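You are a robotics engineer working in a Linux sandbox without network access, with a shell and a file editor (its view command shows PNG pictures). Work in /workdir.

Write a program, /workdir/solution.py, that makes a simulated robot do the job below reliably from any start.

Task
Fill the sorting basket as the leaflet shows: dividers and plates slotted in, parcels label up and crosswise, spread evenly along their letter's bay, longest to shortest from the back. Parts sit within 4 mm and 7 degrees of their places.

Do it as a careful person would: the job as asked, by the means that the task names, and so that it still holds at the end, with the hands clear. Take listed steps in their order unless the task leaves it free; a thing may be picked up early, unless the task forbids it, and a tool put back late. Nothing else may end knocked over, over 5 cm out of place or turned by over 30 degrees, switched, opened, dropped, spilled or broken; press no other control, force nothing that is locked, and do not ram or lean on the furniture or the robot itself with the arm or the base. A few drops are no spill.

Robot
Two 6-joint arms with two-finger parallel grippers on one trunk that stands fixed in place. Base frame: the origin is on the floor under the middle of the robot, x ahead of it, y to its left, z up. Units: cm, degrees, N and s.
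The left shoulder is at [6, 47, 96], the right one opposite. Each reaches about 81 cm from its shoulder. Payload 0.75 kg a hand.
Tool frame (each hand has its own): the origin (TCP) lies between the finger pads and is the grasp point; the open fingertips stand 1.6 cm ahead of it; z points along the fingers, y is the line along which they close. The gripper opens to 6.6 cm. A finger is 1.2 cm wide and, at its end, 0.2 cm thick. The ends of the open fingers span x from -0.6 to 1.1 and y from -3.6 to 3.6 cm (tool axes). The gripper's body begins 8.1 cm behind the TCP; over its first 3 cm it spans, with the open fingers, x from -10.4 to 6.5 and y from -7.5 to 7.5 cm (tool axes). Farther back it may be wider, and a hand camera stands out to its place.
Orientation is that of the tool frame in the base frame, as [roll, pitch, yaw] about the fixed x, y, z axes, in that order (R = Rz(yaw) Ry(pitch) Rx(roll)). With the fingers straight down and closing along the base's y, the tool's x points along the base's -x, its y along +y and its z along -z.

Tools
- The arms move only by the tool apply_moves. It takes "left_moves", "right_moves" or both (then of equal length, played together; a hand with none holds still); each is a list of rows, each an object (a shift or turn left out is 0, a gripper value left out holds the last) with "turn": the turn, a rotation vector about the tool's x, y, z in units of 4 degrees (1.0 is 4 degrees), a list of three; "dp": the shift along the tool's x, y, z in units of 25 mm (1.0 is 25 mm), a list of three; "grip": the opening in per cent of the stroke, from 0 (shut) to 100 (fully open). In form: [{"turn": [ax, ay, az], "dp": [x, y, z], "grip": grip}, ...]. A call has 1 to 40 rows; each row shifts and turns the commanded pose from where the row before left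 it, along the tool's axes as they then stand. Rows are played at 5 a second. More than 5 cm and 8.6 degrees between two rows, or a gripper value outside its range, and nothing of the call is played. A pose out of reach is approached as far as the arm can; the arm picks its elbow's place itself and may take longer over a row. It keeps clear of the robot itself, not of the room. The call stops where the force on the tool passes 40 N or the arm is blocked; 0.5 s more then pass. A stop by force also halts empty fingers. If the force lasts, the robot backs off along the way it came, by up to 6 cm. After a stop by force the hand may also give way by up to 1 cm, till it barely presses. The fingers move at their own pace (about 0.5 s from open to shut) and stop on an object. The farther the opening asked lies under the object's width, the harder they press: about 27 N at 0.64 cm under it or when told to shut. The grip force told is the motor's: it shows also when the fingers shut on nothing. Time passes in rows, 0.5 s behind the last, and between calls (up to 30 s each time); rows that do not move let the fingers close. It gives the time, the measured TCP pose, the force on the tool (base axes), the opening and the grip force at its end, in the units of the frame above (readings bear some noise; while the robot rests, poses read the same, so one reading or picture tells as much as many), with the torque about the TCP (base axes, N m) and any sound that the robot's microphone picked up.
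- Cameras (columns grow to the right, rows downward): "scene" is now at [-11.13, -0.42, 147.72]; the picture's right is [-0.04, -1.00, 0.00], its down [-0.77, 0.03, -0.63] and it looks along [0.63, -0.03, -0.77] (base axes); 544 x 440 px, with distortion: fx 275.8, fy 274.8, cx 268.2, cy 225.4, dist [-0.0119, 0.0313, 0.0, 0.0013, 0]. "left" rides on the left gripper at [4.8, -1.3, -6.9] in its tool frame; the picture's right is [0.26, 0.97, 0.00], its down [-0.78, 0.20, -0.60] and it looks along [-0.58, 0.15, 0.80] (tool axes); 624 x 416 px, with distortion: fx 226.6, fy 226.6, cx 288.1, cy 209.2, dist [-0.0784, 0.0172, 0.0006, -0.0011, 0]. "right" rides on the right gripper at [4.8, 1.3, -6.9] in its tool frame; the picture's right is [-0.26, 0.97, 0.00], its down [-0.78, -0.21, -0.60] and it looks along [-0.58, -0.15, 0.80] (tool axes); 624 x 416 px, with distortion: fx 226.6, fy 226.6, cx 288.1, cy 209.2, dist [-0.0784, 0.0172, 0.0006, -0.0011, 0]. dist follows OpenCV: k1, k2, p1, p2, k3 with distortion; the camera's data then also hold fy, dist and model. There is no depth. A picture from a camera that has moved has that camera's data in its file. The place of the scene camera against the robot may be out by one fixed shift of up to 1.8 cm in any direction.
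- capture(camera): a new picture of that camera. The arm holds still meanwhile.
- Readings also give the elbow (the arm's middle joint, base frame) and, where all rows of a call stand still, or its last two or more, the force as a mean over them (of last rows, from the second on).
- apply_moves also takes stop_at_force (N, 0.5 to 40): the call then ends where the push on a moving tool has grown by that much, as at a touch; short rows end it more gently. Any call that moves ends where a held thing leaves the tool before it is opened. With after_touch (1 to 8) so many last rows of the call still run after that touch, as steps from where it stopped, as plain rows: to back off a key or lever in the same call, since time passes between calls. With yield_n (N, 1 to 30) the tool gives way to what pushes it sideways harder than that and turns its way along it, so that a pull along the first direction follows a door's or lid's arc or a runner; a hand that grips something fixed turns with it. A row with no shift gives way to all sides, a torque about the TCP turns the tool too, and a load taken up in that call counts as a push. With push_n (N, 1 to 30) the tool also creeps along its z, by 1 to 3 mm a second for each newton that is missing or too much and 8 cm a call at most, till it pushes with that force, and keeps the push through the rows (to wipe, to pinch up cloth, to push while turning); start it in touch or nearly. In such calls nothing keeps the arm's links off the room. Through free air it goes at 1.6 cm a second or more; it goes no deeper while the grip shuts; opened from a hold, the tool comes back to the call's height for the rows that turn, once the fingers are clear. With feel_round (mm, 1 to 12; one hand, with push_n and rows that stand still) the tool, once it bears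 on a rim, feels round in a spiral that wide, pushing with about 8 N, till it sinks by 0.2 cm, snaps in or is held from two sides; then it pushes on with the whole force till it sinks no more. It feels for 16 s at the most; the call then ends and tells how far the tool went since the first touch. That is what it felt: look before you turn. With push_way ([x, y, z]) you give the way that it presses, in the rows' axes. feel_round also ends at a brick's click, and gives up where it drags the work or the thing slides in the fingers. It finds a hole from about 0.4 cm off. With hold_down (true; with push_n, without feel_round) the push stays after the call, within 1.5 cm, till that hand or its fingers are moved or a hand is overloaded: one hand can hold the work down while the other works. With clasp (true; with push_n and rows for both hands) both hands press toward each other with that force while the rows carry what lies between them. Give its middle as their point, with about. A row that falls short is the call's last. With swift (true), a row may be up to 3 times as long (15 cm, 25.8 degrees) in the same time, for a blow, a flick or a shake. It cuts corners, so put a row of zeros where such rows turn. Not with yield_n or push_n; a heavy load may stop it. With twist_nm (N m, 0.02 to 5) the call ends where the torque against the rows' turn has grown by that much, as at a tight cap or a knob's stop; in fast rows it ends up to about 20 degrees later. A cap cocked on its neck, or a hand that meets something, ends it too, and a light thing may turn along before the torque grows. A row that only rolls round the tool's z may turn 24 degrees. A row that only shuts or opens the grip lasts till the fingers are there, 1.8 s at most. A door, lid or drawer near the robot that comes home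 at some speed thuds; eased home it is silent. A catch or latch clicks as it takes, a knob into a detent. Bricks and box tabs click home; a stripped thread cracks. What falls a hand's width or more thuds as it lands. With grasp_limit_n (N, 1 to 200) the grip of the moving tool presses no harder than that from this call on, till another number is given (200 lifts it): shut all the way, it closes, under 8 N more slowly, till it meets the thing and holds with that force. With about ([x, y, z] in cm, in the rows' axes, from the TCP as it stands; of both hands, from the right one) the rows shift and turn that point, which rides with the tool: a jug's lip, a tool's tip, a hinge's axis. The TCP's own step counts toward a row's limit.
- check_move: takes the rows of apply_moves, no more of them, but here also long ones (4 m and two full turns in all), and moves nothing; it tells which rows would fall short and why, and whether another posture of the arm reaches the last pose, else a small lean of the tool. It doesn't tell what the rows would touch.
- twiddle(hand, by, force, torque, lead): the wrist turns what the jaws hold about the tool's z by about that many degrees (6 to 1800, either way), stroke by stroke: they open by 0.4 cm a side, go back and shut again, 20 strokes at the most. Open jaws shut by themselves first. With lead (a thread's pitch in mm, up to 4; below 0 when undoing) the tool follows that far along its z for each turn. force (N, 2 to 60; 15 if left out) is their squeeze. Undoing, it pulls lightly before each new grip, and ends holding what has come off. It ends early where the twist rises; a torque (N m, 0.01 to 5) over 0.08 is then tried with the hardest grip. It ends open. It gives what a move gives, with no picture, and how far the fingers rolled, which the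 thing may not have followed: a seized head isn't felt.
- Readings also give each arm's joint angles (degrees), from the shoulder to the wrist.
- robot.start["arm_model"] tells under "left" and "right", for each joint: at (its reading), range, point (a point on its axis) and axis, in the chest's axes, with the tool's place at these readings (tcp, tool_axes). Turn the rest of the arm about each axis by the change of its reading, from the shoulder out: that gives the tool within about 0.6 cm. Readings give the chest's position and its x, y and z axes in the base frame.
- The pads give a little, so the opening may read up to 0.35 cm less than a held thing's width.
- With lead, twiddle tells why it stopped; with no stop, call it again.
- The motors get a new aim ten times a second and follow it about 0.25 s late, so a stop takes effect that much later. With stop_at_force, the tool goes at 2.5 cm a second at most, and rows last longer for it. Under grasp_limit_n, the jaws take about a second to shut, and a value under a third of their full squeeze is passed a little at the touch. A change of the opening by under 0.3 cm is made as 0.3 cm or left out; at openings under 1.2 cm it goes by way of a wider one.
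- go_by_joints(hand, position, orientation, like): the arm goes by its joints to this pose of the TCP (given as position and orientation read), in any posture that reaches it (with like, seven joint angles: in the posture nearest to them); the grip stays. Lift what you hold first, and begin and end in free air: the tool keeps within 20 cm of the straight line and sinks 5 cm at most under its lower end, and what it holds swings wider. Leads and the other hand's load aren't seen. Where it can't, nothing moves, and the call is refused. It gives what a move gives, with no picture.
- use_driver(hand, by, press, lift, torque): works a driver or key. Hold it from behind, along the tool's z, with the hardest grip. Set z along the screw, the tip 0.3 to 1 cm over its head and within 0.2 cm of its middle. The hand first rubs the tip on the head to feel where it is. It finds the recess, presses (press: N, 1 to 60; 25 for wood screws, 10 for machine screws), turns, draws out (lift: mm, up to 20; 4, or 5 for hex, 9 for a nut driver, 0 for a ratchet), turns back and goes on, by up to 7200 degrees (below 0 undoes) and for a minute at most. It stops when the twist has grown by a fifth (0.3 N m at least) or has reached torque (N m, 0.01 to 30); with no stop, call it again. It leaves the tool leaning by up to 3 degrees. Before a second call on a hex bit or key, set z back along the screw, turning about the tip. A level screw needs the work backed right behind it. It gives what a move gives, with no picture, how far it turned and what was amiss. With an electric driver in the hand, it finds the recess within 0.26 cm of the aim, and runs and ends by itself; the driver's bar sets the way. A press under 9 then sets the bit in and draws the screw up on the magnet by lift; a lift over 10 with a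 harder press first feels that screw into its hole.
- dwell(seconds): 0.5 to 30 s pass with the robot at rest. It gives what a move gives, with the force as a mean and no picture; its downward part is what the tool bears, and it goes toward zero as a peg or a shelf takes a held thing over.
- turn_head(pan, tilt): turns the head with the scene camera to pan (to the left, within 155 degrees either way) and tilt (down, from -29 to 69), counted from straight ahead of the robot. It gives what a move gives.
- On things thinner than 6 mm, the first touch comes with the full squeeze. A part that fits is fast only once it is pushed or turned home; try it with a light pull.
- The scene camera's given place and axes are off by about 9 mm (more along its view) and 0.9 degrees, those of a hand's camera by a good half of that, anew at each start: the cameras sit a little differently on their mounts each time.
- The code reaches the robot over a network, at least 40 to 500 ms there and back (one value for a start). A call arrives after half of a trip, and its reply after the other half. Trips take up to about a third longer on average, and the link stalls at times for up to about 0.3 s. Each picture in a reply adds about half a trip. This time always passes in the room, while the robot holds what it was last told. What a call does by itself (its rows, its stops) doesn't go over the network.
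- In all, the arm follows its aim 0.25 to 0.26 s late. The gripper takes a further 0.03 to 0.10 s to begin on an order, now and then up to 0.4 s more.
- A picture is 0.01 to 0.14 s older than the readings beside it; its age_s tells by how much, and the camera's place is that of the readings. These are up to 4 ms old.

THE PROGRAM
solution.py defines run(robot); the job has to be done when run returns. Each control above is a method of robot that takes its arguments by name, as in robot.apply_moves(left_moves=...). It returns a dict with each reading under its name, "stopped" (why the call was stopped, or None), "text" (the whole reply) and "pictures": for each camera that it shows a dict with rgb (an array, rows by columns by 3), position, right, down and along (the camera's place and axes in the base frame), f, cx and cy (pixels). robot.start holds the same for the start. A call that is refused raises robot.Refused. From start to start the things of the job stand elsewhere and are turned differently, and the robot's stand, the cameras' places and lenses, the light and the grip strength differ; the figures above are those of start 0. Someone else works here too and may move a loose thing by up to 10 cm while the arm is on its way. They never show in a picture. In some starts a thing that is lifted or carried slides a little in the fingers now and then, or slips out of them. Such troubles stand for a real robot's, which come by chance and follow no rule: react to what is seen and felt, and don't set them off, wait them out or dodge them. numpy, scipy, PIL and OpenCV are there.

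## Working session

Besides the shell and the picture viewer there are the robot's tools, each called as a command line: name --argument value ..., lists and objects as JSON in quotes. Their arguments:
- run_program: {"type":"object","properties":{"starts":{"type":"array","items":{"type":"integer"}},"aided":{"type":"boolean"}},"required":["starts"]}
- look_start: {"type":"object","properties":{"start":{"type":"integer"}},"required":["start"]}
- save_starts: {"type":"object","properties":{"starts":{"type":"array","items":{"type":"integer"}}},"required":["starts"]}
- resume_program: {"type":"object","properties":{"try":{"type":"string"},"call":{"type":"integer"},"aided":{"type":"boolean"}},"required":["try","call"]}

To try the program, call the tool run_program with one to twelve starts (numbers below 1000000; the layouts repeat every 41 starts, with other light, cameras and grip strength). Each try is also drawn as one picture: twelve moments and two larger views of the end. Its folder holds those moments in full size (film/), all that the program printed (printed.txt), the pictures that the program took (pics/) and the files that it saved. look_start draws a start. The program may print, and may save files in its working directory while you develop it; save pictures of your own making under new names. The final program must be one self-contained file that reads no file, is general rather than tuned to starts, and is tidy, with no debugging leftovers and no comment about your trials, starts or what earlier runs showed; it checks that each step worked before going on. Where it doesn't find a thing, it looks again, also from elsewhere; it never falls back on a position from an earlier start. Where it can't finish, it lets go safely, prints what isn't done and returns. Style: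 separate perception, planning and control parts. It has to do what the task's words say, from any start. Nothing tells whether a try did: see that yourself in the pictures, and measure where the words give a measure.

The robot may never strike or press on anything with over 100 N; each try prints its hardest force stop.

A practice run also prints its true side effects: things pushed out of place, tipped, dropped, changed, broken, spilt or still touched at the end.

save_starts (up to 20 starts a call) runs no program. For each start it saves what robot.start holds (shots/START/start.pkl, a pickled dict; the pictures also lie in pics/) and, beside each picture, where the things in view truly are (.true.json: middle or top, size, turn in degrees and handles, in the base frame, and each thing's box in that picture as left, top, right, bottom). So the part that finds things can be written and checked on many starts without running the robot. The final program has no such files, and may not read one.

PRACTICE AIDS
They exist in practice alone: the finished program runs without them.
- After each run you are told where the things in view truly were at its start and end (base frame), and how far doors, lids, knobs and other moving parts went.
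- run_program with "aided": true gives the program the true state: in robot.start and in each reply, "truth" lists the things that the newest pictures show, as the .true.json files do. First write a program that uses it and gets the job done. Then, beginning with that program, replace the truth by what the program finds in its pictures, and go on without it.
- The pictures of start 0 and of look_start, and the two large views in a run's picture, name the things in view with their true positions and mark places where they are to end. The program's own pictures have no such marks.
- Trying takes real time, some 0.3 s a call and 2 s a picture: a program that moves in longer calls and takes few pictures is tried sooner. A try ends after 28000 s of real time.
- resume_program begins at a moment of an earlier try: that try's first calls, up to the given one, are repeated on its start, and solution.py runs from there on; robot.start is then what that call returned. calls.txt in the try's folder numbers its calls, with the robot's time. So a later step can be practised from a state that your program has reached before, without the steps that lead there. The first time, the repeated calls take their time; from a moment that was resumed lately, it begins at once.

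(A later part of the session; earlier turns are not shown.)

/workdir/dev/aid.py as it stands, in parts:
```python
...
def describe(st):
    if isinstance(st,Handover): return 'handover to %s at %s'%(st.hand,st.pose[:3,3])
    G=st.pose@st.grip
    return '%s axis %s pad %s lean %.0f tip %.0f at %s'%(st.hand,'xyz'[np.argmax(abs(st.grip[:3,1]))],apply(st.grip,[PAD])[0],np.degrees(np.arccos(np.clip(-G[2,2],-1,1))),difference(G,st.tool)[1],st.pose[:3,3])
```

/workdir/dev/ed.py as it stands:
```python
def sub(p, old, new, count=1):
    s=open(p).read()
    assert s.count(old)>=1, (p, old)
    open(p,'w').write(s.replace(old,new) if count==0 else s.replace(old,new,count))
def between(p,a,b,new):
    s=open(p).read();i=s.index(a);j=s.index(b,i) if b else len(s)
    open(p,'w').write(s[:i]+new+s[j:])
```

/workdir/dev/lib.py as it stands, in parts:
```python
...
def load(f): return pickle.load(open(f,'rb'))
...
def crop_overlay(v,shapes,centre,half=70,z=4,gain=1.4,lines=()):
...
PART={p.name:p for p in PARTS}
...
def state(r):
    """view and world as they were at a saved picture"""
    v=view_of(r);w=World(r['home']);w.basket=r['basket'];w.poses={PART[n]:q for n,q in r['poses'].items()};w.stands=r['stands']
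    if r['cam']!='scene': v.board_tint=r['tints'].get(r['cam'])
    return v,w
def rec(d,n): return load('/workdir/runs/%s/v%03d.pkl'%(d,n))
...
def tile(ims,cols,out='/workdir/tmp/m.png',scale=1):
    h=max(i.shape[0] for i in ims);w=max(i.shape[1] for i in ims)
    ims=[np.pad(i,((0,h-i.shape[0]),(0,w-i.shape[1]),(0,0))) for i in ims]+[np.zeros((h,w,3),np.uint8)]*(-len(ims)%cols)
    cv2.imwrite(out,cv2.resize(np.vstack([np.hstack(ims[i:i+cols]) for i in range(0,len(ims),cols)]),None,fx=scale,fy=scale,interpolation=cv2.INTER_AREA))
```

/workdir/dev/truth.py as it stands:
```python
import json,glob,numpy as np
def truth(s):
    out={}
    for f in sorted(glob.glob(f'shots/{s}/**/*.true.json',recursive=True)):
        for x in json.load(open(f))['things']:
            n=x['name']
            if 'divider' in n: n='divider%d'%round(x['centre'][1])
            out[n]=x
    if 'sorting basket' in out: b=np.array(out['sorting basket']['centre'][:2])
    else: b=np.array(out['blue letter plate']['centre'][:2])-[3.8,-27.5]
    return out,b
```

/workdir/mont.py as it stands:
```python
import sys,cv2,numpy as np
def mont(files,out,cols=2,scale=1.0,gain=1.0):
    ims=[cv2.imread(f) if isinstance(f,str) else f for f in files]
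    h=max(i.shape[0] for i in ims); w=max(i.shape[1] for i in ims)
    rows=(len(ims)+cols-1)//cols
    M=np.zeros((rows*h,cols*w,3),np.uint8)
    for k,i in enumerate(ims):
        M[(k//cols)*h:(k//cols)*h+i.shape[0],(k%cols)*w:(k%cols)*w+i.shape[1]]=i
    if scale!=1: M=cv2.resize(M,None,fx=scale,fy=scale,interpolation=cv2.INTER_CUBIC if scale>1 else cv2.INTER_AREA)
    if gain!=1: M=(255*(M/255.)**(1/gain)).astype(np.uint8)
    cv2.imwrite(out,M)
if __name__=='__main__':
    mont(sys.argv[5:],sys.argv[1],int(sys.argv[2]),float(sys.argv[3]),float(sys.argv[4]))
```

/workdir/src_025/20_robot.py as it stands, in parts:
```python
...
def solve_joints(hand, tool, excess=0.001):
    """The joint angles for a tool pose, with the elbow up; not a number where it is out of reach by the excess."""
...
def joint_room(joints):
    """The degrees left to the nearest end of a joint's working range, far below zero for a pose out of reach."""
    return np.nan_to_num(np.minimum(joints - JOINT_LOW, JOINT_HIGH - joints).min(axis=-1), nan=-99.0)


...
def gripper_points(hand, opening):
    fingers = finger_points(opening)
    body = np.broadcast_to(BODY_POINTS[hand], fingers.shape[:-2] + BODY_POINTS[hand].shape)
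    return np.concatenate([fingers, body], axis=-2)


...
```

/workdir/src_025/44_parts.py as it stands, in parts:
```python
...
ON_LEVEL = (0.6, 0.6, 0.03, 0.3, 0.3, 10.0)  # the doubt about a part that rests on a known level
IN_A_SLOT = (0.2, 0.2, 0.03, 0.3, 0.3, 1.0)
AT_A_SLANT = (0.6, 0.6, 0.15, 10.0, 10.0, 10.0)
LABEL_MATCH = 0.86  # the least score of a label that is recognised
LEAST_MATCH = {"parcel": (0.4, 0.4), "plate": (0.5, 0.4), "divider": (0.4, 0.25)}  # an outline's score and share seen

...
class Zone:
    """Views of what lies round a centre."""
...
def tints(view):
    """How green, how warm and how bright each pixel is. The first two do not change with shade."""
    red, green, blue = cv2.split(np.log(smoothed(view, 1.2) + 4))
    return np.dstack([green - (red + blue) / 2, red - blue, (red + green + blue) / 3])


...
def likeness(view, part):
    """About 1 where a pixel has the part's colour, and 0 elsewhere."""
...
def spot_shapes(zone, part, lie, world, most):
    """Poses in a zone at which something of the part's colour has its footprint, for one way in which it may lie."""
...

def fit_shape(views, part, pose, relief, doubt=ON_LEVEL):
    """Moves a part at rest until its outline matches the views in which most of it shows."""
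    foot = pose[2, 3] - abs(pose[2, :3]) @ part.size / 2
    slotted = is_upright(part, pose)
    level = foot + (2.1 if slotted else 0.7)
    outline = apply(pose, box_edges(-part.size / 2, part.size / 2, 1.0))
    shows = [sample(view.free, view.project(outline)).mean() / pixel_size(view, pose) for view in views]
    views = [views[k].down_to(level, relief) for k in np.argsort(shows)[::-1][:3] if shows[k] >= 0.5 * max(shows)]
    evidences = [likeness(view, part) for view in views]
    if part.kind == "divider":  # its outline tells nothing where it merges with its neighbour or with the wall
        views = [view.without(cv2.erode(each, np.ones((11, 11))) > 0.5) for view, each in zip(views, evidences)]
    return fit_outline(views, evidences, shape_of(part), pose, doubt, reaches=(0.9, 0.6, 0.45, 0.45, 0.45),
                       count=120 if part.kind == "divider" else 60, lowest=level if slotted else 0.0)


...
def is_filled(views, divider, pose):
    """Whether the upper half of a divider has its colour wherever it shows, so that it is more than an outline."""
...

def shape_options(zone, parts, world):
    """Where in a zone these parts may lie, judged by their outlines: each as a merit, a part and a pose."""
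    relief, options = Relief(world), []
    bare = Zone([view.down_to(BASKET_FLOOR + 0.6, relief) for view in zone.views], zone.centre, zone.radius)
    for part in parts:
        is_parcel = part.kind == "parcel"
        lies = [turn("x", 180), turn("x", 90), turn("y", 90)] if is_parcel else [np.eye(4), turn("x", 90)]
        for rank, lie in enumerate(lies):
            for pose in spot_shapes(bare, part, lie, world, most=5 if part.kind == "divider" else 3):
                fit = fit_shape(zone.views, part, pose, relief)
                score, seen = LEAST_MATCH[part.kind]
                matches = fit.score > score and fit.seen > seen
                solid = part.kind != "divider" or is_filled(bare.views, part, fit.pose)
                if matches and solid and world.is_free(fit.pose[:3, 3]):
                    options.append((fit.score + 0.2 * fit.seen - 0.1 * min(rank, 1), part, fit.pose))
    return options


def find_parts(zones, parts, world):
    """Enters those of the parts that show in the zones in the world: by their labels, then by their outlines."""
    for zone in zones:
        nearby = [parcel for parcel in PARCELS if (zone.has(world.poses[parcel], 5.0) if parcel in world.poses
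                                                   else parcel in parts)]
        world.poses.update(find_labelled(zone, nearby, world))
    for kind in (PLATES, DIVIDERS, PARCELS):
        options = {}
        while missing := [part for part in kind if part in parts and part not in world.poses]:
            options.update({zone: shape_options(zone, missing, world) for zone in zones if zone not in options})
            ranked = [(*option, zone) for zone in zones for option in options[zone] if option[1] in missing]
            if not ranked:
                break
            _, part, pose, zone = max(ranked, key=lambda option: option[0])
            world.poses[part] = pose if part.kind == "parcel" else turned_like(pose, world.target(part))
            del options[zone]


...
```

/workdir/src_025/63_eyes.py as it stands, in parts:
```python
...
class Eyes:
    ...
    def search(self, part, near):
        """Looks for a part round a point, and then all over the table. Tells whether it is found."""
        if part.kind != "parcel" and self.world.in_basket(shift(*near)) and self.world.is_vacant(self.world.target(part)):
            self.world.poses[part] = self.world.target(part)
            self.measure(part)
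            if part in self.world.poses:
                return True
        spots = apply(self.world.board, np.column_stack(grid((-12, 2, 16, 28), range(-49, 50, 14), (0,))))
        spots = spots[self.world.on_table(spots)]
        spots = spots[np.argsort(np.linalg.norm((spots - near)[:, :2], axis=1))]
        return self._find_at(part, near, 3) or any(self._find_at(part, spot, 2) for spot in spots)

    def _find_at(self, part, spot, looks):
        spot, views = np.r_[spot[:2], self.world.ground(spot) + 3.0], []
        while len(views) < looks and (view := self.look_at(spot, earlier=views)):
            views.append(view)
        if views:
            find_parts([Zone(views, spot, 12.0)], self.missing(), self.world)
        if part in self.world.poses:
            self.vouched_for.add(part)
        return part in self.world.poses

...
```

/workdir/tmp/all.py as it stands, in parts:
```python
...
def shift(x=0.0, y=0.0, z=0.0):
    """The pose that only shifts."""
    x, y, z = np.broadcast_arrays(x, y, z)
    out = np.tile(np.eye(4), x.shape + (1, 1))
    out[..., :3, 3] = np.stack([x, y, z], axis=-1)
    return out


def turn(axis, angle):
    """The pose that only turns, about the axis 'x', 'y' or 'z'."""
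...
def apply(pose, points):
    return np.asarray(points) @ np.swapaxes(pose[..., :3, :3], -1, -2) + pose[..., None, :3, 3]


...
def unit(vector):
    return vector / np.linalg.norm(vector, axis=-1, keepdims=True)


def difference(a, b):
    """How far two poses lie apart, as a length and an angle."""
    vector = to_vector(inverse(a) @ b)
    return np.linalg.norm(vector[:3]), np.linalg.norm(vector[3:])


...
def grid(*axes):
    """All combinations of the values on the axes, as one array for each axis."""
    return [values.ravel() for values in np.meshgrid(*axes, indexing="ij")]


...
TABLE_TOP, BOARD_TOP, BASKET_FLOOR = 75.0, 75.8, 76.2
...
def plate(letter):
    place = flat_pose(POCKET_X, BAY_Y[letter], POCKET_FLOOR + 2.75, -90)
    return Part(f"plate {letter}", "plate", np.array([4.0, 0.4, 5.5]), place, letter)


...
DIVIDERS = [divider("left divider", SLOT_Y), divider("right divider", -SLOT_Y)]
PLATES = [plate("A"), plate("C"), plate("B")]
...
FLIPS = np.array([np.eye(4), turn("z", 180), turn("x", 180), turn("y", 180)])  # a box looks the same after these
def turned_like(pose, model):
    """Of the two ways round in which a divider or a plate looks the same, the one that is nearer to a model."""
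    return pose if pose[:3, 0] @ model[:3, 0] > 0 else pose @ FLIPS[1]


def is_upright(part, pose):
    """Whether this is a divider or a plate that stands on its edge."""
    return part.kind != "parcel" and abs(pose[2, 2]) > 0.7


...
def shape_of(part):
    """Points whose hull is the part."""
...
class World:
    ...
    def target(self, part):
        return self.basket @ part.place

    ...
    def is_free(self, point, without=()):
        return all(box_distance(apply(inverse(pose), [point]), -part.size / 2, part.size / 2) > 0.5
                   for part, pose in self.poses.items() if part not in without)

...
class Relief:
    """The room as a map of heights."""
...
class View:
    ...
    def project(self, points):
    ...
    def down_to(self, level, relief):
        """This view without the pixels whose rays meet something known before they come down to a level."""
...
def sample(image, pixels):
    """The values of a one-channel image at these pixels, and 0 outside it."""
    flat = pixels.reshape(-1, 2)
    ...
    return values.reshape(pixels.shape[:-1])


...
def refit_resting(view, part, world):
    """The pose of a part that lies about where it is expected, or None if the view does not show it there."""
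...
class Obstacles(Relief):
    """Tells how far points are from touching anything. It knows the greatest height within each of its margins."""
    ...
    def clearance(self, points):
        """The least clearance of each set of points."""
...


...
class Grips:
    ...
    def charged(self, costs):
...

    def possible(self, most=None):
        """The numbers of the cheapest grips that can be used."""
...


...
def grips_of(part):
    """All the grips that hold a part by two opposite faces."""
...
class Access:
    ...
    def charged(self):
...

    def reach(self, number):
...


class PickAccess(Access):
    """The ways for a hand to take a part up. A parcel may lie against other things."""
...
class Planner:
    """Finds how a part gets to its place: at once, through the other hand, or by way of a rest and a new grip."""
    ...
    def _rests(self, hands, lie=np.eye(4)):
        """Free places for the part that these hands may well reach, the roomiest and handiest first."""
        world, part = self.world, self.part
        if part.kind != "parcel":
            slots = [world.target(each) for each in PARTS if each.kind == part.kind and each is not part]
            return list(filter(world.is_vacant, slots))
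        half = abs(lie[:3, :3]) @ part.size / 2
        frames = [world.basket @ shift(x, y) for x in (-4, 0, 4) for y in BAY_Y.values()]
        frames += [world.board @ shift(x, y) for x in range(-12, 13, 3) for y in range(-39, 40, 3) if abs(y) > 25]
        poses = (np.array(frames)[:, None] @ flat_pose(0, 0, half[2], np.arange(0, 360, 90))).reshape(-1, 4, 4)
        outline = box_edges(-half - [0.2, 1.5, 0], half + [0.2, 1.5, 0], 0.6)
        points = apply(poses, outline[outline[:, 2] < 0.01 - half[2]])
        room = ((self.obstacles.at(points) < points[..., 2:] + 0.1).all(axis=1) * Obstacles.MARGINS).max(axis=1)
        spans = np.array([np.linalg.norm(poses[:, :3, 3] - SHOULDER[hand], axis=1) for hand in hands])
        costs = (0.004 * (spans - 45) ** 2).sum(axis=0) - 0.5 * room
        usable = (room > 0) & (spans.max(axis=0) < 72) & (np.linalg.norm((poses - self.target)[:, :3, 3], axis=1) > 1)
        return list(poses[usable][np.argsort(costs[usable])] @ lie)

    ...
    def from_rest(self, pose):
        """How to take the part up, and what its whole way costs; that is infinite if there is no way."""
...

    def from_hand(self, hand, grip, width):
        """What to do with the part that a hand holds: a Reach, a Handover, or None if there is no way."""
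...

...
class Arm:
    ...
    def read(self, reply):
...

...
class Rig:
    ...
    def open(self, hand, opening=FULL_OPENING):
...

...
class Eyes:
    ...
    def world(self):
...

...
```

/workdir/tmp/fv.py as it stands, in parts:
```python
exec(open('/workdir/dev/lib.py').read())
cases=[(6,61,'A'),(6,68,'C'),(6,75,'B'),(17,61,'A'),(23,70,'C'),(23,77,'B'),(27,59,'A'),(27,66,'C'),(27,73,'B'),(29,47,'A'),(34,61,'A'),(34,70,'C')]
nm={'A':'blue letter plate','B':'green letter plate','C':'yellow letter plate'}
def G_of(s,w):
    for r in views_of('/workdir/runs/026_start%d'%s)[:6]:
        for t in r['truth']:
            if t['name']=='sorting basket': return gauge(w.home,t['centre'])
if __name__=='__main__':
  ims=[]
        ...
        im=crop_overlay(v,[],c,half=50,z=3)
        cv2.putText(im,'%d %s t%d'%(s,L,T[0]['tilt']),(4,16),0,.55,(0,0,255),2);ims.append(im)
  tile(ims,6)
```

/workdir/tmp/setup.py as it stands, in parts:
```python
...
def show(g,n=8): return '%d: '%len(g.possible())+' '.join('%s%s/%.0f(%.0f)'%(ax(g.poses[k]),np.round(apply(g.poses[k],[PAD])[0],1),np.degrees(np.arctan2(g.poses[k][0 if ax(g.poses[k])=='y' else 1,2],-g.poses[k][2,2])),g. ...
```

```bash
cd /workdir; cp -r src src_026; cat > tmp/p1.py <<'E'
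import sys;sys.path.insert(0,'/workdir/dev')
from ed import *
P='/workdir/src/44_parts.py'
sub(P,'''AT_A_SLANT = (0.6, 0.6, 0.15, 10.0, 10.0, 10.0)
''','''AT_A_SLANT = (0.6, 0.6, 0.15, 10.0, 10.0, 10.0)
ANYHOW = (0.6, 0.6, 0.6, 10.0, 10.0, 10.0)
''')
sub(P,'''def fit_shape(views, part, pose, relief, doubt=ON_LEVEL):''','''def spot_fallen(zone, plate, most):
    """Poses, at any height and slant, at which a plate best covers what has its colour in the views of a zone."""
    def votes(points):
        """How much the points look like the plate in each view: from -1 to 1, and 0 where they do not show."""
        return np.array([sample(view.free * (2 * likeness(view, plate) - 1), view.project(points))
                         for view in zone.views])

    span = np.arange(-zone.radius, zone.radius, 0.4)
    points = np.column_stack(grid(span, span, np.arange(0, 14, 0.4))) + [*zone.centre[:2], TABLE_TOP]
    found = votes(points)
    points = points[(found.sum(axis=0) > 1.5) & (found.min(axis=0) > -0.5)]
    if len(points) < 30:
        return []
    densest = points[np.argmax(cKDTree(points).query_ball_point(points, 2.5, return_length=True))]
    middle = points[np.linalg.norm(points - densest, axis=1) < 4.0].mean(axis=0)
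    *offsets, yaw, tilt, spin = grid(*[(-0.6, 0, 0.6)] * 3, range(0, 360, 20), range(0, 91, 15), range(0, 180, 15))
    poses = shift(*middle) @ shift(*offsets) @ turn("z", yaw) @ turn("x", tilt) @ turn("y", spin)
    face = np.column_stack(grid(np.linspace(-0.42, 0.42, 4), (0,), np.linspace(-0.43, 0.43, 5))) * plate.size
    areas = np.array([abs(poses[:, :3, 1] @ unit(middle - view.pose[:3, 3])) + 0.1 for view in zone.views])
    return poses[np.argsort(-(votes(apply(poses, face)).mean(axis=-1) * areas).sum(axis=0))[:most]]


def letter_up(views, plate, pose):
    """Turns the pose of a plate so that its letter is in the upper half and its front is the face nearer to hand."""
    half = np.column_stack(grid(np.linspace(-1.2, 1.2, 13), (0,), np.linspace(0.5, 2.1, 9)))

    def ink(pose):
        pixels = [view.project(apply(pose, half)) for view in views]
        return sum(abs(pose[:3, 1] @ unit((pose - view.pose)[:3, 3])) * sample(view.free, at).min()
                   * sample(tints(view)[..., 2], at).std() for view, at in zip(views, pixels))

    pose = pose if pose[2, 2] > 0.9 else max(pose @ FLIPS[::2], key=ink)
    return pose if pose[:3, 1] @ (1, 0, -1) > 0 else pose @ FLIPS[1]


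def fit_shape(views, part, pose, relief, doubt=ON_LEVEL):''')
between(P,'def shape_options(','def find_parts(','''def shape_guesses(zone, part, world):
    """Poses near which the part may lie in a zone, each with its doubt and with how unusual that way to lie is."""
    lies = [turn("x", 180), turn("x", 90), turn("y", 90)] if part.kind == "parcel" else [np.eye(4), turn("x", 90)]
    for rank, lie in enumerate(lies):
        for pose in spot_shapes(zone, part, lie, world, most=5 if part.kind == "divider" else 3):
            yield pose, ON_LEVEL, 0.1 * min(rank, 1)
    if part.kind == "plate" and part in world.last_seen:
        for pose in spot_fallen(zone, part, most=4):
            yield pose, ANYHOW, 0.15


def shape_options(zone, parts, world):
    """Where in a zone these parts may lie, judged by their outlines: each as a merit, a part and a pose."""
    relief, options = Relief(world), []
    bare = Zone([view.down_to(BASKET_FLOOR + 0.6, relief) for view in zone.views], zone.centre, zone.radius)
    for part in parts:
        for pose, doubt, oddness in shape_guesses(bare, part, world):
            fit = fit_shape(zone.views, part, pose, relief, doubt)
            score, seen = LEAST_MATCH[part.kind]
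            matches = fit.score > score and fit.seen > seen
            solid = part.kind != "divider" or is_filled(bare.views, part, fit.pose)
            if matches and solid and world.is_free(fit.pose[:3, 3]):
                options.append((fit.score + 0.2 * fit.seen - oddness, part, fit.pose))
    return options


''')
sub(P,'''            world.poses[part] = pose if part.kind == "parcel" else turned_like(pose, world.target(part))
''','''            if part.kind != "parcel":
                pose = letter_up(zone.views, part, pose) if part.letter else turned_like(pose, world.target(part))
            world.poses[part] = pose
''')
E
python3 tmp/p1.py
cat > tmp/fv2.py <<'E'
exec(open('/workdir/dev/lib.py').read())
exec(open('/workdir/tmp/fv.py').read().split('\n',1)[1].split("if __name__")[0])
cases+=[(17,72,'B'),(29,54,'C'),(29,61,'B'),(34,77,'B')]
ims=[];NV=int(sys.argv[1])
for s,n,L in cases:
    R=[rec('026_start%d'%s,n-k) for k in (3,2,1,0)];V=[state(r)[0] for r in R];w=state(R[0])[1];p=PART['plate '+L]
    T=[t for r in R for t in r['truth'] if t['name']==nm[L]][-1];c=apply(G_of(s,w),[T['centre']])[0]
    w.poses.pop(p,None);w.last_seen={p:c};t0=time.time()
    z=Zone(V[:NV],c+[2,-1,0],12.0)
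    O=shape_options(z,[p],w)
    find_parts([z],[p],w);q=w.poses.get(p)
    print(s,L,'tilt',T['tilt'],'|',q is not None and ('err %s tilt %.0f'%(q[:3,3]-c,np.degrees(np.arccos(q[2,2])))),np.array([o[0] for o in O]),'%.1f s'%(time.time()-t0))
    for v in V[:1]+V[3:]:
        im=crop_overlay(v,[(apply(q,shape_of(p)),(0,0,255))] if q is not None else [],c,half=45,z=2.5 and 3,lines=[(apply(q,[(0,0,2.5),(0,0,2.4),(0,0,2.3)]),(0,0,255))] if q is not None else [])
        cv2.putText(im,'%d %s t%d'%(s,L,T['tilt']),(4,16),0,.55,(0,0,255),2);ims.append(im)
tile(ims,8,scale=.85)
E
python3 tmp/fv2.py 3
```

```text
6 A tilt 16 | err [-0.05  0.05  0.  ] tilt 16 [0.91 0.96 0.96 0.96 0.96] 4.3 s
6 C tilt 32 | err [ 0.48 -0.07 -1.1 ] tilt 30 [0.81] 3.6 s
6 B tilt 65 | err [ 0.17 -0.21 -0.47] tilt 77 [0.63 0.64 0.63 0.63] 3.7 s
17 A tilt 63 | err [ 0.15 -0.08  0.05] tilt 67 [0.65 0.72 0.72 0.69 0.69] 3.9 s
23 C tilt 63 | err [ 0.09  0.02 -0.07] tilt 66 [0.8 0.8 0.8 0.8] 4.4 s
23 B tilt 94 | err [-0.12  0.03  0.13] tilt 93 [0.77 0.77 0.77 0.77] 4.2 s
27 A tilt 104 | err [ 0.04 -0.01  0.03] tilt 101 [0.76 0.76 0.76 0.76] 4.2 s
27 C tilt 83 | err [0.04 0.05 0.08] tilt 83 [0.77 0.77 0.77 0.77] 4.0 s
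27 B tilt 65 | err [ 0.27  0.09 -0.87] tilt 91 [0.6  0.62 0.63 0.63] 3.3 s
29 A tilt 0 | err [0.01 0.02 0.06] tilt 0 [0.81 0.95 0.95 0.94 0.94] 3.8 s
34 A tilt 62 | err [ 0.12 -0.08 -0.  ] tilt 62 [0.74 0.69 0.77] 4.0 s
34 C tilt 90 | err [ 0.01  0.11 -0.07] tilt 91 [0.8  0.81 0.8  0.8 ] 3.5 s
17 B tilt 0 | err [ 0.01 -0.07  0.06] tilt 0 [1.06 0.91 0.91 0.91 0.91] 4.2 s
29 C tilt 0 | err [ 0.09  0.04 -0.05] tilt 0 [1.01 0.88 0.88 0.88 0.88] 4.0 s
29 B tilt 0 | err [ 0.1  -0.04 -0.08] tilt 2 [0.77 0.91 0.91 0.92 0.92] 4.0 s
34 B tilt 0 | err [ 0.01 -0.01  0.06] tilt 0 [1.03 0.96 0.96 0.96 0.96] 3.6 s
```

View /workdir/tmp/m.png

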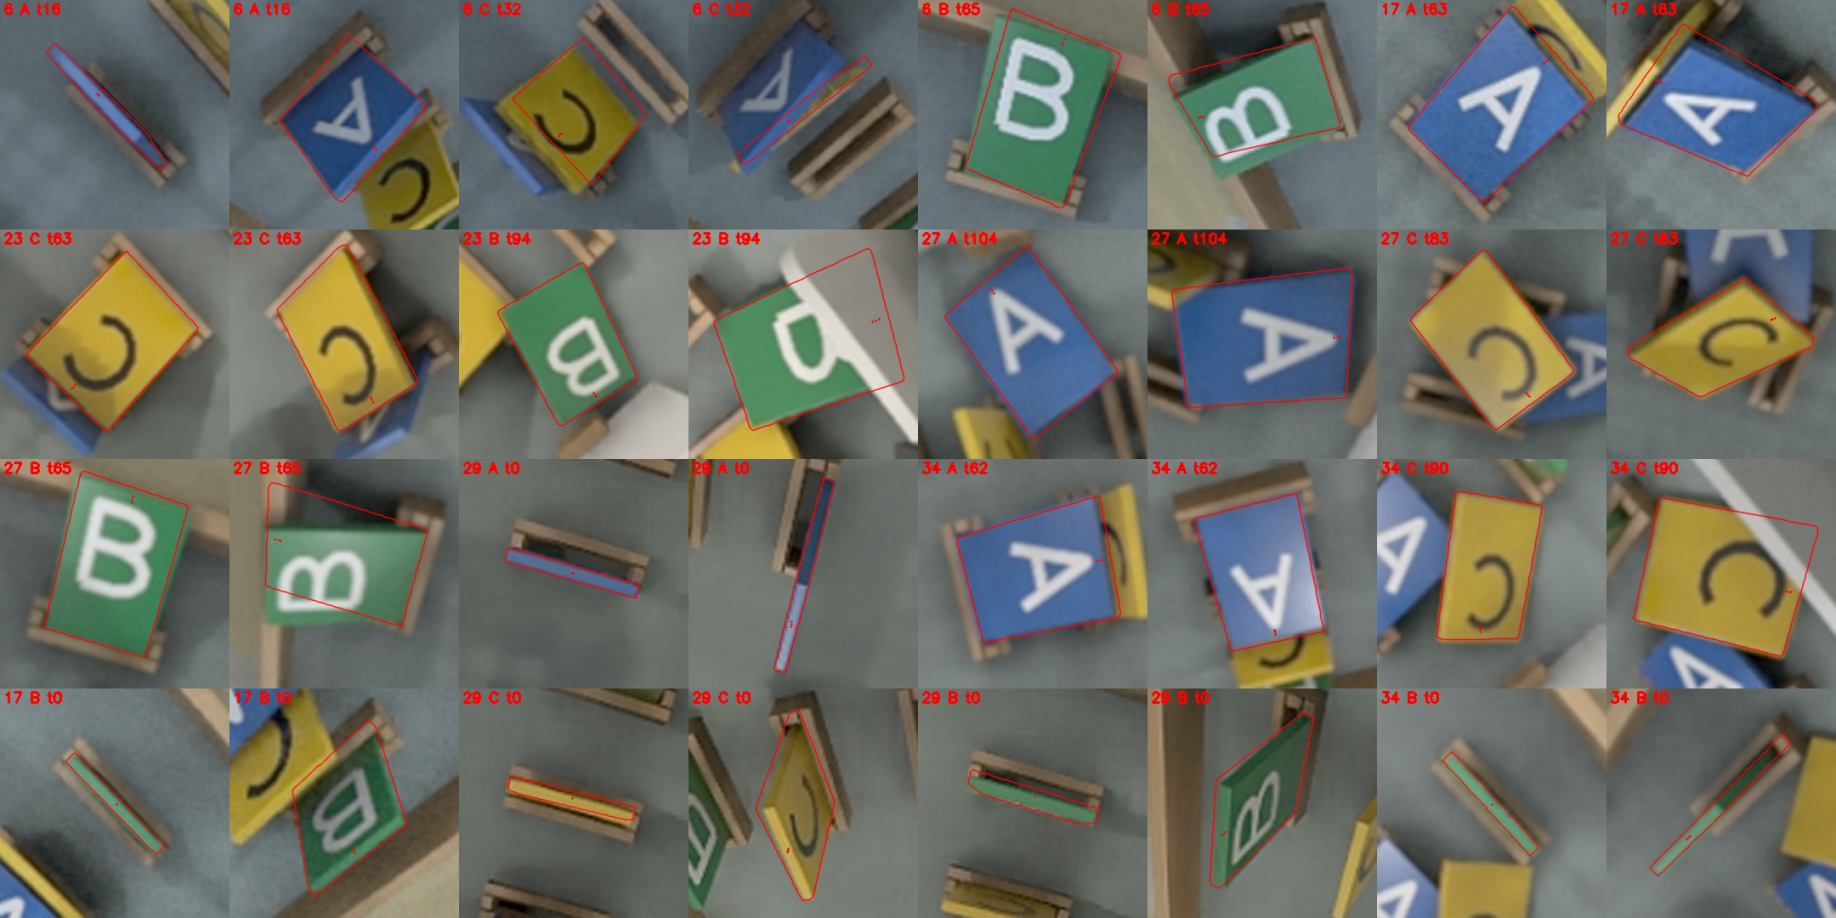

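```bash
cd /workdir; cat > tmp/p1.py <<'E'
import sys;sys.path.insert(0,'/workdir/dev')
from ed import *
P='/workdir/src/44_parts.py'
sub(P,'''    slotted = is_upright(part, pose)
    level = foot + (2.1 if slotted else 0.7)
''','''    slotted = is_upright(part, pose) and doubt != ANYHOW
    level = foot + (2.1 if slotted else 6.0 if part.kind == "plate" else 0.7)  # a fallen plate may lie on other things
''')
between(P,'def shape_guesses(','def find_parts(','''def shape_guesses(zone, bare, part, world):
    """Poses near which the part may lie in a zone, each with its doubt and with how unusual that way to lie is."""
    lies = [turn("x", 180), turn("x", 90), turn("y", 90)] if part.kind == "parcel" else [np.eye(4), turn("x", 90)]
    for rank, lie in enumerate(lies):
        for pose in spot_shapes(bare, part, lie, world, most=5 if part.kind == "divider" else 3):
            yield pose, ON_LEVEL, 0.1 * min(rank, 1)
    if part.kind == "plate" and part in world.last_seen:
        for pose in spot_fallen(zone, part, most=4):
            yield pose, ANYHOW, 0.12


def shape_options(zone, parts, world):
    """Where in a zone these parts may lie, judged by their outlines: each as a merit, a part and a pose."""
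    relief, options = Relief(world), []
    bare = Zone([view.down_to(BASKET_FLOOR + 0.6, relief) for view in zone.views], zone.centre, zone.radius)
    for part in parts:
        for pose, doubt, oddness in shape_guesses(zone, bare, part, world):
            fit = fit_shape(zone.views, part, pose, relief, doubt)
            score, seen = LEAST_MATCH[part.kind]
            matches = fit.score > score and fit.seen > seen
            solid = part.kind != "divider" or is_filled(bare.views, part, fit.pose)
            if matches and solid and world.is_free(fit.pose[:3, 3]):
                options.append((fit.score + 0.2 * fit.seen - oddness, part, fit.pose))
    return options


''')
sub(P,'''    found = votes(points)
    points = points[(found.sum(axis=0) > 1.5) & (found.min(axis=0) > -0.5)]
''','''    points = points[votes(points).sum(axis=0) > 1.5]
''')
E
python3 tmp/p1.py; python3 tmp/fv2.py 2;  python3 tmp/fv2.py 3
```

```text
6 A tilt 16 | err [-0.01  0.62 -0.45] tilt 0 [1.02 0.92 0.92 0.93 0.93] 2.9 s
6 C tilt 32 | err [-0.04 -0.07 -0.13] tilt 31 [0.92 0.92 0.99 0.91] 2.6 s
6 B tilt 65 | err [-0.01 -0.01 -0.12] tilt 64 [0.84 0.86 0.85 0.85] 2.5 s
17 A tilt 63 | err [-0.52 -1.71  0.45] tilt 0 [0.83 0.82 0.69 0.69 0.69 0.69] 2.7 s
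23 C tilt 63 | err [0.17 0.07 0.08] tilt 62 [0.8  0.79 0.78 0.8 ] 2.8 s
23 B tilt 94 | err [-0.09  0.08  0.16] tilt 93 [0.79 0.79 0.79 0.79] 2.7 s
27 A tilt 104 | err [0.04 0.03 0.07] tilt 101 [0.63 0.61 0.84 0.84 0.84 0.84] 2.8 s
27 C tilt 83 | err [0.06 0.03 0.04] tilt 85 [0.78 0.76 0.78 0.79] 2.5 s
27 B tilt 65 | err [0.05 0.11 0.04] tilt 113 [0.67 0.73 0.74 0.76 0.76] 2.6 s
29 A tilt 0 | err [ 0.05 -0.02  0.08] tilt 3 [0.84 1.03 1.03 1.04 1.04] 2.6 s
34 A tilt 62 | err [-0.03 -0.03 -0.16] tilt 59 [0.91 0.91 0.91 0.91] 2.3 s
34 C tilt 90 | err [-0.01  0.05 -0.25] tilt 93 [0.87 0.87 0.87 0.86] 2.6 s
17 B tilt 0 | err [ 0.   -0.1   0.05] tilt 0 [1.04 0.79 0.79 0.86 0.86] 2.1 s
29 C tilt 0 | err [ 0.07  0.02 -0.05] tilt 0 [0.98 0.81 0.81 0.6  0.6 ] 2.4 s
29 B tilt 0 | err [0.08 0.07 0.04] tilt 4 [0.89 0.98 0.98 0.98 0.98] 2.2 s
34 B tilt 0 | err [-0.01 -0.02  0.06] tilt 0 [1.03 0.89 0.89 0.88 0.88] 2.7 s
6 A tilt 16 | err [0.02 0.11 0.07] tilt 15 [0.91 0.93 0.93 0.93 0.93] 4.1 s
6 C tilt 32 | err [-0.   -0.05 -0.31] tilt 29 [0.75 0.76 0.77 0.78] 3.8 s
6 B tilt 65 | err [ 0.01 -0.03 -0.12] tilt 67 [0.77 0.77 0.77 0.77] 3.4 s
17 A tilt 63 | err [-0.02 -0.12  0.11] tilt 58 [0.65 0.75 0.77 0.76 0.76] 3.7 s
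23 C tilt 63 | err [ 0.16  0.03 -0.  ] tilt 63 [0.73 0.73 0.73 0.68] 3.9 s
23 B tilt 94 | err [-0.12  0.03  0.13] tilt 93 [0.8 0.8 0.8 0.8] 3.2 s
27 A tilt 104 | err [0.05 0.01 0.06] tilt 101 [0.8 0.8 0.8 0.8] 3.8 s
27 C tilt 83 | err [0.04 0.05 0.08] tilt 83 [0.8 0.8 0.8 0.8] 3.6 s
27 B tilt 65 | err [0.04 0.1  0.05] tilt 112 [0.74 0.73 0.74 0.74] 3.3 s
29 A tilt 0 | err [0.04 0.02 0.08] tilt 2 [0.81 1.01 1.01 1.02 1.02] 3.8 s
34 A tilt 62 | err [-0.01 -0.07 -0.09] tilt 58 [0.86 0.86 0.8  0.86] 3.6 s
34 C tilt 90 | err [ 0.02  0.11 -0.08] tilt 91 [0.84 0.83 0.84 0.82] 3.8 s
17 B tilt 0 | err [ 0.01 -0.07  0.06] tilt 0 [1.06 0.89 0.89 0.88 0.88] 3.9 s
29 C tilt 0 | err [ 0.09  0.04 -0.05] tilt 0 [1.01 0.86 0.86 0.73 0.73] 3.5 s
29 B tilt 0 | err [ 0.08 -0.01 -0.1 ] tilt 2 [0.77 0.88 0.88 0.88 0.88] 3.6 s
34 B tilt 0 | err [ 0.01 -0.01  0.06] tilt 0 [1.03 0.88 0.88 0.88 0.88] 3.1 s
```

```bash
cd /workdir; cat > tmp/p1.py <<'E'
import sys;sys.path.insert(0,'/workdir/dev')
from ed import *
P='/workdir/src/44_parts.py'
between(P,'def letter_up(','def fit_shape(','''def letter_up(views, plate, pose):
    """Turns the pose of a plate so that its letter is in the upper half and its front is the face nearer to hand."""
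    half, lead = np.column_stack(grid(np.linspace(-1.2, 1.2, 13), (0,), np.linspace(0.9, 2.1, 7))), 0.0
    for view in views:
        pixels = view.project(apply(pose @ FLIPS[::2], half))
        upper, lower = sample(tints(view)[..., 2], pixels).std(axis=1)
        lead += (upper - lower) * sample(view.free, pixels).min() * abs(pose[:3, 1] @ unit((pose - view.pose)[:3, 3]))
    pose = pose if lead > 0 or pose[2, 2] > 0.9 else pose @ FLIPS[2]
    return pose if pose[:3, 1] @ (1, 0, -1) > 0 else pose @ FLIPS[1]


''')
sub(P,'''plate, pose):
    """Turns the pose of a plate''','''plate, pose):
    """Turns the pose of a plate''')
sub(P,'def letter_up(views, plate, pose):','def letter_up(views, pose):')
sub(P,'letter_up(zone.views, part, pose)','letter_up(zone.views, pose)')
P='/workdir/src/63_eyes.py'
sub(P,'return self._find_at(part, near, 3) or any(self._find_at(part, spot, 2) for spot in spots)','return any(self._find_at(part, spot) for spot in (near, *spots))')
sub(P,'def _find_at(self, part, spot, looks):','def _find_at(self, part, spot):')
sub(P,'while len(views) < looks and','while len(views) < 3 and')
E
python3 tmp/p1.py; python3 tmp/fv2.py 3 | cut -c1-50; grep -n "_find_at" dev/*.py tmp/*.py | head
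```

```text
6 A tilt 16 | err [0.02 0.11 0.07] tilt 15 [0.91 0
6 C tilt 32 | err [-0.   -0.05 -0.31] tilt 29 [0.7
6 B tilt 65 | err [ 0.01 -0.03 -0.12] tilt 67 [0.7
17 A tilt 63 | err [-0.02 -0.12  0.11] tilt 58 [0.
23 C tilt 63 | err [ 0.16  0.03 -0.  ] tilt 63 [0.
23 B tilt 94 | err [-0.12  0.03  0.13] tilt 93 [0.
27 A tilt 104 | err [0.05 0.01 0.06] tilt 101 [0.8
27 C tilt 83 | err [0.04 0.05 0.08] tilt 83 [0.8 0
27 B tilt 65 | err [0.04 0.1  0.05] tilt 68 [0.74 
29 A tilt 0 | err [0.04 0.02 0.08] tilt 2 [0.81 1.
34 A tilt 62 | err [-0.01 -0.07 -0.09] tilt 58 [0.
34 C tilt 90 | err [ 0.02  0.11 -0.08] tilt 91 [0.
17 B tilt 0 | err [ 0.01 -0.07  0.06] tilt 0 [1.06
29 C tilt 0 | err [ 0.09  0.04 -0.05] tilt 0 [1.01
29 B tilt 0 | err [ 0.08 -0.01 -0.1 ] tilt 2 [0.77
34 B tilt 0 | err [ 0.01 -0.01  0.06] tilt 0 [1.03
tmp/all.py:2353:        return any(self._find_at(part, spot) for spot in (near, *spots))
tmp/all.py:2355:    def _find_at(self, part, spot):
tmp/p1.py:22:sub(P,'return self._find_at(part, near, 3) or any(self._find_at(part, spot, 2) for spot in spots)','return any(self._find_at(part, spot) for spot in (near, *spots))')
tmp/p1.py:23:sub(P,'def _find_at(self, part, spot, looks):','def _find_at(self, part, spot):')
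```

```bash
cd /workdir; cat > tmp/fv3.py <<'E'
exec(open('/workdir/dev/lib.py').read())
exec(open('/workdir/tmp/fv.py').read().split('\n',1)[1].split("if __name__")[0])
cases+=[(29,61,'B')]
import os
store=load('/workdir/tmp/fallen.pkl') if os.path.exists('/workdir/tmp/fallen.pkl') else {}
for s,n,L in cases:
    R=[rec('026_start%d'%s,n-k) for k in (3,2,1,0)];V=[state(r)[0] for r in R];w=state(R[0])[1];p=PART['plate '+L]
    T=[t for r in R for t in r['truth'] if t['name']==nm[L]][-1];c=apply(G_of(s,w),[T['centre']])[0]
    w.poses.pop(p,None);w.last_seen={p:c}
    if (s,L) not in store:
        find_parts([Zone(V[:3],c+[2,-1,0],12.0)],[p],w);store[s,L]=w.poses[p]
    q=w.poses[p]=store[s,L]
    # as in the real order: dividers and earlier plates are in
    for d in DIVIDERS+PLATES[:PLATES.index(p)]: w.poses[d]=w.target(d)
    rf=[refit_resting(v,p,w) for v in V]
    t0=time.time();pl=Planner(w,p,w.target(p));reach,cost=pl.from_rest(q)
    print(s,L,'tilt',T['tilt'],'refit',[None if x is None else '%.2f/%.0f'%difference(x,q) for x in rf],'cost %.1f'%cost,reach and describe(reach),'%.0f s'%(time.time()-t0))
    if reach:
        w.poses.pop(p);st=Planner(w,p,w.target(p)).from_hand(reach.hand,reach.grip,reach.width);print('      then',st and describe(st))
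pickle.dump(store,open('/workdir/tmp/fallen.pkl','wb'))
E
python3 tmp/fv3.py
```

```text
6 A tilt 16 refit ['0.04/0', '0.02/0', '0.03/0', '0.09/0'] cost 10.3 right axis y pad [1. 0. 0.] lean 25 tip 0 at [ 54.48 -30.98  79.07] 1 s
      then handover to left at [ 33.23   0.   101.  ]
6 C tilt 32 refit ['0.08/0', '0.11/0', None, None] cost inf None 0 s
6 B tilt 65 refit ['0.03/1', '0.03/1', '0.17/0', '0.08/2'] cost inf None 0 s
17 A tilt 63 refit ['0.06/0', '0.12/0', '0.03/0', '0.00/1'] cost 13.0 right axis x pad [0.  0.  0.3] lean 42 tip 0 at [ 51.63 -31.32  78.21] 0 s
      then handover to left at [ 33.32   0.   101.  ]
23 C tilt 63 refit ['0.01/1', '0.10/1', '0.05/0', '0.13/1'] cost 4.5 right axis x pad [-0.   0.   1.5] lean 7 tip 0 at [ 57.58 -26.61  78.1 ] 0 s
      then right axis x pad [-0.   0.   1.5] lean 70 tip 0 at [ 55.47 -12.4   89.8 ]
23 B tilt 94 refit ['0.08/0', '0.07/1', '0.04/0', None] cost inf None 0 s
27 A tilt 104 refit ['0.01/1', '0.05/0', '0.02/1', '0.12/1'] cost inf None 0 s
27 C tilt 83 refit ['0.04/1', '0.01/1', '0.06/0', '0.04/0'] cost inf None 0 s
27 B tilt 65 refit ['0.06/0', '0.05/1', '0.03/2', '0.03/3'] cost 4.1 right axis x pad [-0.   0.   0.3] lean 2 tip 0 at [ 56.57 -41.4   78.15] 0 s
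      then right axis x pad [-0.   0.   0.3] lean 70 tip 0 at [ 55.44 -12.02  89.8 ]
29 A tilt 0 refit ['0.02/0', '0.03/0', '0.02/0', '0.01/0'] cost 11.1 right axis y pad [1. 0. 0.] lean 40 tip 0 at [ 59.59 -36.53  79.78] 0 s
      then handover to left at [ 36.66   0.   101.  ]
34 A tilt 62 refit ['0.05/1', '0.04/1', '0.11/2', '0.19/2'] cost inf None 0 s
34 C tilt 90 refit ['0.07/0', '0.11/1', '0.08/1', '0.07/1'] cost inf None 0 s
29 B tilt 0 refit ['0.03/0', '0.02/0', '0.03/0', '0.07/0'] cost 3.1 right axis x pad [0.  0.  1.5] lean 38 tip 0 at [ 68.64 -36.65  79.7 ] 0 s
      then right axis x pad [0.  0.  1.5] lean 40 tip 0 at [58.78 -6.98 89.8 ]
```

```bash
cd /workdir; cat src/20_robot.py | sed -n 1,148p; cat > tmp/fv4.py <<'E'
exec(open('/workdir/dev/lib.py').read())
exec(open('/workdir/tmp/fv.py').read().split('\n',1)[1].split("if __name__")[0])
store=load('/workdir/tmp/fallen.pkl')
for s,n,L in cases:
    w=state(rec('026_start%d'%s,n-3))[1];p=PART['plate '+L]
    q=w.poses[p]=store[s,L]
    for d in DIVIDERS+PLATES[:PLATES.index(p)]: w.poses[d]=w.target(d)
    ob=Obstacles(w,p);G=grips_of(p);A=PickAccess(ob,'right',p,q,G)
    tools=q@G.poses;down=tools[:,2,2]<-.25;lev=abs(tools[:,2,1])<.35
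    cl=np.array([ob.clearance(apply(tools,gripper_points('right',np.minimum(G.widths+2*g,6.6)))) for g in (.45,0)])
    room=joint_room(solve_joints('right',tools))>0
    print(s,L,'x-axis z %.2f'%q[2,0],'picks',len(A.charged().possible()),'down&lev',(down&lev).sum(),'reach',(down&lev&room).sum(),'clear',(down&lev&room&(cl[0]>.24)).sum(),(down&lev&room&(cl.min(0)>.24)).sum(),'| any level',(down&room&(cl.min(0)>.24)).sum(),(down&room&(cl[0]>.24)).sum(),(down&room&(cl[0]>=0)).sum())
E
python3 tmp/fv4.py
```

```text
# ======================================================================================================================
# Model of the robot
# ======================================================================================================================

HANDS = ("left", "right")
SIDE = {"left": 1, "right": -1}
SHOULDER = {hand: np.array([6.0, 47.0 * SIDE[hand], 96.0]) for hand in HANDS}
ELBOW_OFFSET, UPPER_ARM, FOREARM, WRIST_TO_TCP = 5.96, 30.0, 30.0, 19.98
JOINT_LOW = np.array([-100.0, -95.0, 27.0, -130.0, 12.0, -170.0])
JOINT_HIGH = np.array([100.0, 66.0, 160.0, 130.0, 120.0, 170.0])
JOINT_LEVER = np.array([1.0, 1.0, 0.6, 0.35, 0.35, 0.15])  # cm that the hand moves for one degree, roughly
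LINK_MASSES = ((0.8, 1.6, 21.0), (0.79, 0.0, 10.6), (0.32, 0.0, 25.2), (0.41, 0.0, 4.6), (0.7, -2.0, 9.5))  # kg, x, z
PLATFORM_FRONT, PLATFORM_TOP = 20.0, 84.0

FULL_OPENING, FINGERTIP = 6.6, 1.6
PAD = np.array([0.15, 0.0, 0.9])  # where the fingers press, in the tool frame
# Cross-sections of a finger: z, least x, greatest x, and how far its outside lies beyond half the opening.
FINGER = np.array([(-7.4, -2.6, 2.6, 3.1), (-5.0, -2.6, 2.6, 2.7), (-4.0, -2.3, 2.3, 2.55), (-3.0, -2.1, 2.0, 2.15),
                   (-2.0, -1.8, 1.9, 1.75), (-1.0, -1.3, 1.6, 1.35), (0.0, -0.75, 1.25, 0.85), (1.0, -0.5, 0.85, 0.4),
                   (1.6, -0.35, 0.7, 0.15)])
# The corners of a finger's front end as its camera sees them: x, how far beyond half the opening, z.
FINGER_END = np.array([(0.8, 0.03, 1.6), (0.8, 0.18, 1.6), (-0.23, 0.03, 1.6),
                       (1.48, 0.45, -2.0), (1.48, 2.0, -2.0), (-1.58, 0.45, -2.0)])


def other(hand):
    return HANDS[1 - HANDS.index(hand)]


def read_tool(reply, hand):
    """The tool pose as the robot reads it."""
    rotation = Rotation.from_euler("xyz", reply[hand + "_orientation"], degrees=True)
    return make_pose(rotation.as_matrix(), reply[hand + "_position"])


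def link_frames(hand, joints):
    """The frames of the six links, each with its origin on its joint."""
    q, sign = np.moveaxis(np.asarray(joints, float), -1, 0), -SIDE[hand]
    steps = (shift(*SHOULDER[hand]) @ turn("z", sign * q[0]), turn("y", q[1]),
             shift(ELBOW_OFFSET, 0, UPPER_ARM) @ turn("y", q[2]), shift(z=FOREARM) @ turn("z", sign * q[3]),
             turn("y", q[4]), turn("z", sign * q[5]))
    return list(itertools.accumulate(steps, np.matmul))


def tool_pose(hand, joints):
    return link_frames(hand, joints)[-1] @ shift(z=WRIST_TO_TCP)


def solve_joints(hand, tool, excess=0.001):
    """The joint angles for a tool pose, with the elbow up; not a number where it is out of reach by the excess."""
    wrist = tool[..., :3, 3] - WRIST_TO_TCP * tool[..., :3, 2] - SHOULDER[hand]
    upper, bend = np.hypot(ELBOW_OFFSET, UPPER_ARM), np.arctan2(ELBOW_OFFSET, UPPER_ARM)
    cosine = ((wrist ** 2).sum(axis=-1) - upper ** 2 - FOREARM ** 2) / (2 * upper * FOREARM)
    elbow = np.arccos(np.where(abs(cosine) < 1 + excess, np.clip(cosine, -1, 1), np.nan))
    waist = np.arctan2(wrist[..., 1], wrist[..., 0])
    shoulder = (np.arctan2(np.hypot(wrist[..., 0], wrist[..., 1]), wrist[..., 2]) - bend
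                - np.arctan2(FOREARM * np.sin(elbow), upper + FOREARM * np.cos(elbow)))
    rest = inverse(turn("z", np.degrees(waist)) @ turn("y", np.degrees(shoulder + elbow + bend))) @ tool
    sign = -SIDE[hand]
    return np.degrees(np.stack([sign * waist, shoulder, elbow + bend,
                                sign * np.arctan2(rest[..., 1, 2], rest[..., 0, 2]),
                                np.arccos(np.clip(rest[..., 2, 2], -1, 1)),
                                sign * np.arctan2(rest[..., 2, 1], -rest[..., 2, 0])], axis=-1))


class ArmModel:
    """How an arm truly stands for what it reads, given the errors of its joints, base, gripper and camera mount."""

    DOUBT = np.array([[2.0] * 6, [0.3] * 5 + [0.01], [0.15] * 3 + [0.5] * 3, [0.5, 0.5, 1.0] + [0.5] * 3])

    def __init__(self, hand, told_mount, errors=np.zeros((4, 6))):
        self.hand, self.told_mount, self.errors = hand, told_mount, errors
        self.base = shift(*SHOULDER[hand]) @ from_vector(errors[1]) @ shift(*-SHOULDER[hand])
        self.gripper, self.mount = from_vector(errors[2]), told_mount @ from_vector(errors[3])

    def tool(self, reading):
        return self.base @ tool_pose(self.hand, reading + self.errors[0]) @ self.gripper

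    def joints(self, reading):
        """The joint angles at which a faultless arm has its tool where this one has."""
        return reading + wrap(solve_joints(self.hand, self.tool(reading), np.inf) - reading)

    def reading(self, joints):
        tool = inverse(self.base) @ tool_pose(self.hand, joints) @ inverse(self.gripper)
        return joints + wrap(solve_joints(self.hand, tool, np.inf) - self.errors[0] - joints)


def joint_room(joints):
    """The degrees left to the nearest end of a joint's working range, far below zero for a pose out of reach."""
    return np.nan_to_num(np.minimum(joints - JOINT_LOW, JOINT_HIGH - joints).min(axis=-1), nan=-99.0)


def gravity_moments(hand, joints):
    """The moment of the arm's weight about each joint, in kg cm."""
    frames, sign = link_frames(hand, joints), -SIDE[hand]
    moments = np.zeros(np.shape(joints))
    for link, (mass, x, z) in enumerate(LINK_MASSES, start=1):
        centre = (frames[link] @ [x, 0, z, 1])[..., :3]
        for joint in range(link + 1):
            axis = frames[joint][..., :3, 1] if joint in (1, 2, 4) else sign * frames[joint][..., :3, 2]
            moments[..., joint] += mass * (np.cross(centre - frames[joint][..., :3, 3], [0, 0, -1]) * axis).sum(-1)
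    return moments


def body_boxes(hand):
    """Boxes round the gripper's rail, camera, camera stalk, motor, rear housing and wrist, in the tool frame."""
    near, far = sorted((-0.3 * SIDE[hand], -2.7 * SIDE[hand]))
    return np.array([[(-2.1, -7.7, -9.8), (2.1, 7.7, -7.4)], [(4.2, near, -9.3), (6.4, far, -7.2)],
                     [(1.0, near, -11.0), (5.5, far, -8.6)], [(-6.0, -2.3, -13.7), (1.5, 2.3, -9.0)],
                     [(-11.5, -2.3, -13.7), (-6.0, 2.3, -9.7)], [(-2.8, -2.8, -23.0), (2.8, 2.8, -13.7)]])


def finger_section(z):
    return [np.interp(z, FINGER[:, 0], FINGER[:, k]) for k in (1, 2, 3)]


def finger_points(opening):
    """Points on the edges of both fingers, for one opening or for many."""
    z = np.r_[np.arange(-7.4, 0, 0.8), np.arange(0, FINGERTIP + 0.1, 0.4)]
    low, high, outside = finger_section(z)
    edges = ((low, 0 * z), (high, 0 * z), (low, outside), (high, outside), ((low + high) / 2, outside))
    points = np.vstack([np.column_stack([x, y, z]) for x, y in edges])
    points = points + np.multiply.outer(opening, [[0, 0.5, 0]])
    return np.concatenate([points, points * [1, -1, 1]], axis=-2)


BODY_POINTS = {hand: np.vstack([box_edges(low, high, 0.8 if high[2] > -13 else 2.0) for low, high in body_boxes(hand)])
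               for hand in HANDS}


def gripper_points(hand, opening):
    fingers = finger_points(opening)
    body = np.broadcast_to(BODY_POINTS[hand], fingers.shape[:-2] + BODY_POINTS[hand].shape)
    return np.concatenate([fingers, body], axis=-2)


def gripper_distance(hand, points, narrowest, widest):
    """The distance of points in the tool frame from a gripper whose fingers move between two openings."""
    x, y, z = np.moveaxis(points, -1, 0)
    low, high, outside = finger_section(z)
    beyond = np.stack([np.maximum(low - x, x - high), np.maximum(narrowest / 2 - abs(y), abs(y) - widest / 2 - outside),
                       np.maximum(FINGER[0, 0] - z, z - FINGERTIP)])
    distance = 0.93 * np.linalg.norm(np.maximum(beyond, 0), axis=0)
    for box in body_boxes(hand):
        distance = np.minimum(distance, box_distance(points, *box))
    return distance


6 A x-axis z 0.26 picks 110 down&lev 344 reach 253 clear 114 114 | any level 114 114 121
6 C x-axis z -0.02 picks 23 down&lev 120 reach 62 clear 24 24 | any level 55 55 87
6 B x-axis z 0.10 picks 8 down&lev 120 reach 46 clear 8 8 | any level 8 8 16
17 A x-axis z -0.05 picks 13 down&lev 120 reach 59 clear 35 11 | any level 11 35 55
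23 C x-axis z 0.01 picks 8 down&lev 120 reach 56 clear 8 8 | any level 8 8 11
23 B x-axis z 0.26 picks 4 down&lev 120 reach 52 clear 6 4 | any level 4 6 14
27 A x-axis z -0.07 picks 0 down&lev 120 reach 119 clear 0 0 | any level 0 0 0
27 C x-axis z -0.33 picks 0 down&lev 120 reach 89 clear 0 0 | any level 0 0 0
27 B x-axis z 0.01 picks 12 down&lev 120 reach 29 clear 14 14 | any level 14 14 23
29 A x-axis z 0.00 picks 174 down&lev 330 reach 208 clear 177 177 | any level 177 177 178
34 A x-axis z -0.07 picks 0 down&lev 120 reach 72 clear 0 0 | any level 0 0 14
34 C x-axis z 0.54 picks 0 down&lev 0 reach 0 clear 0 0 | any level 0 0 2
```

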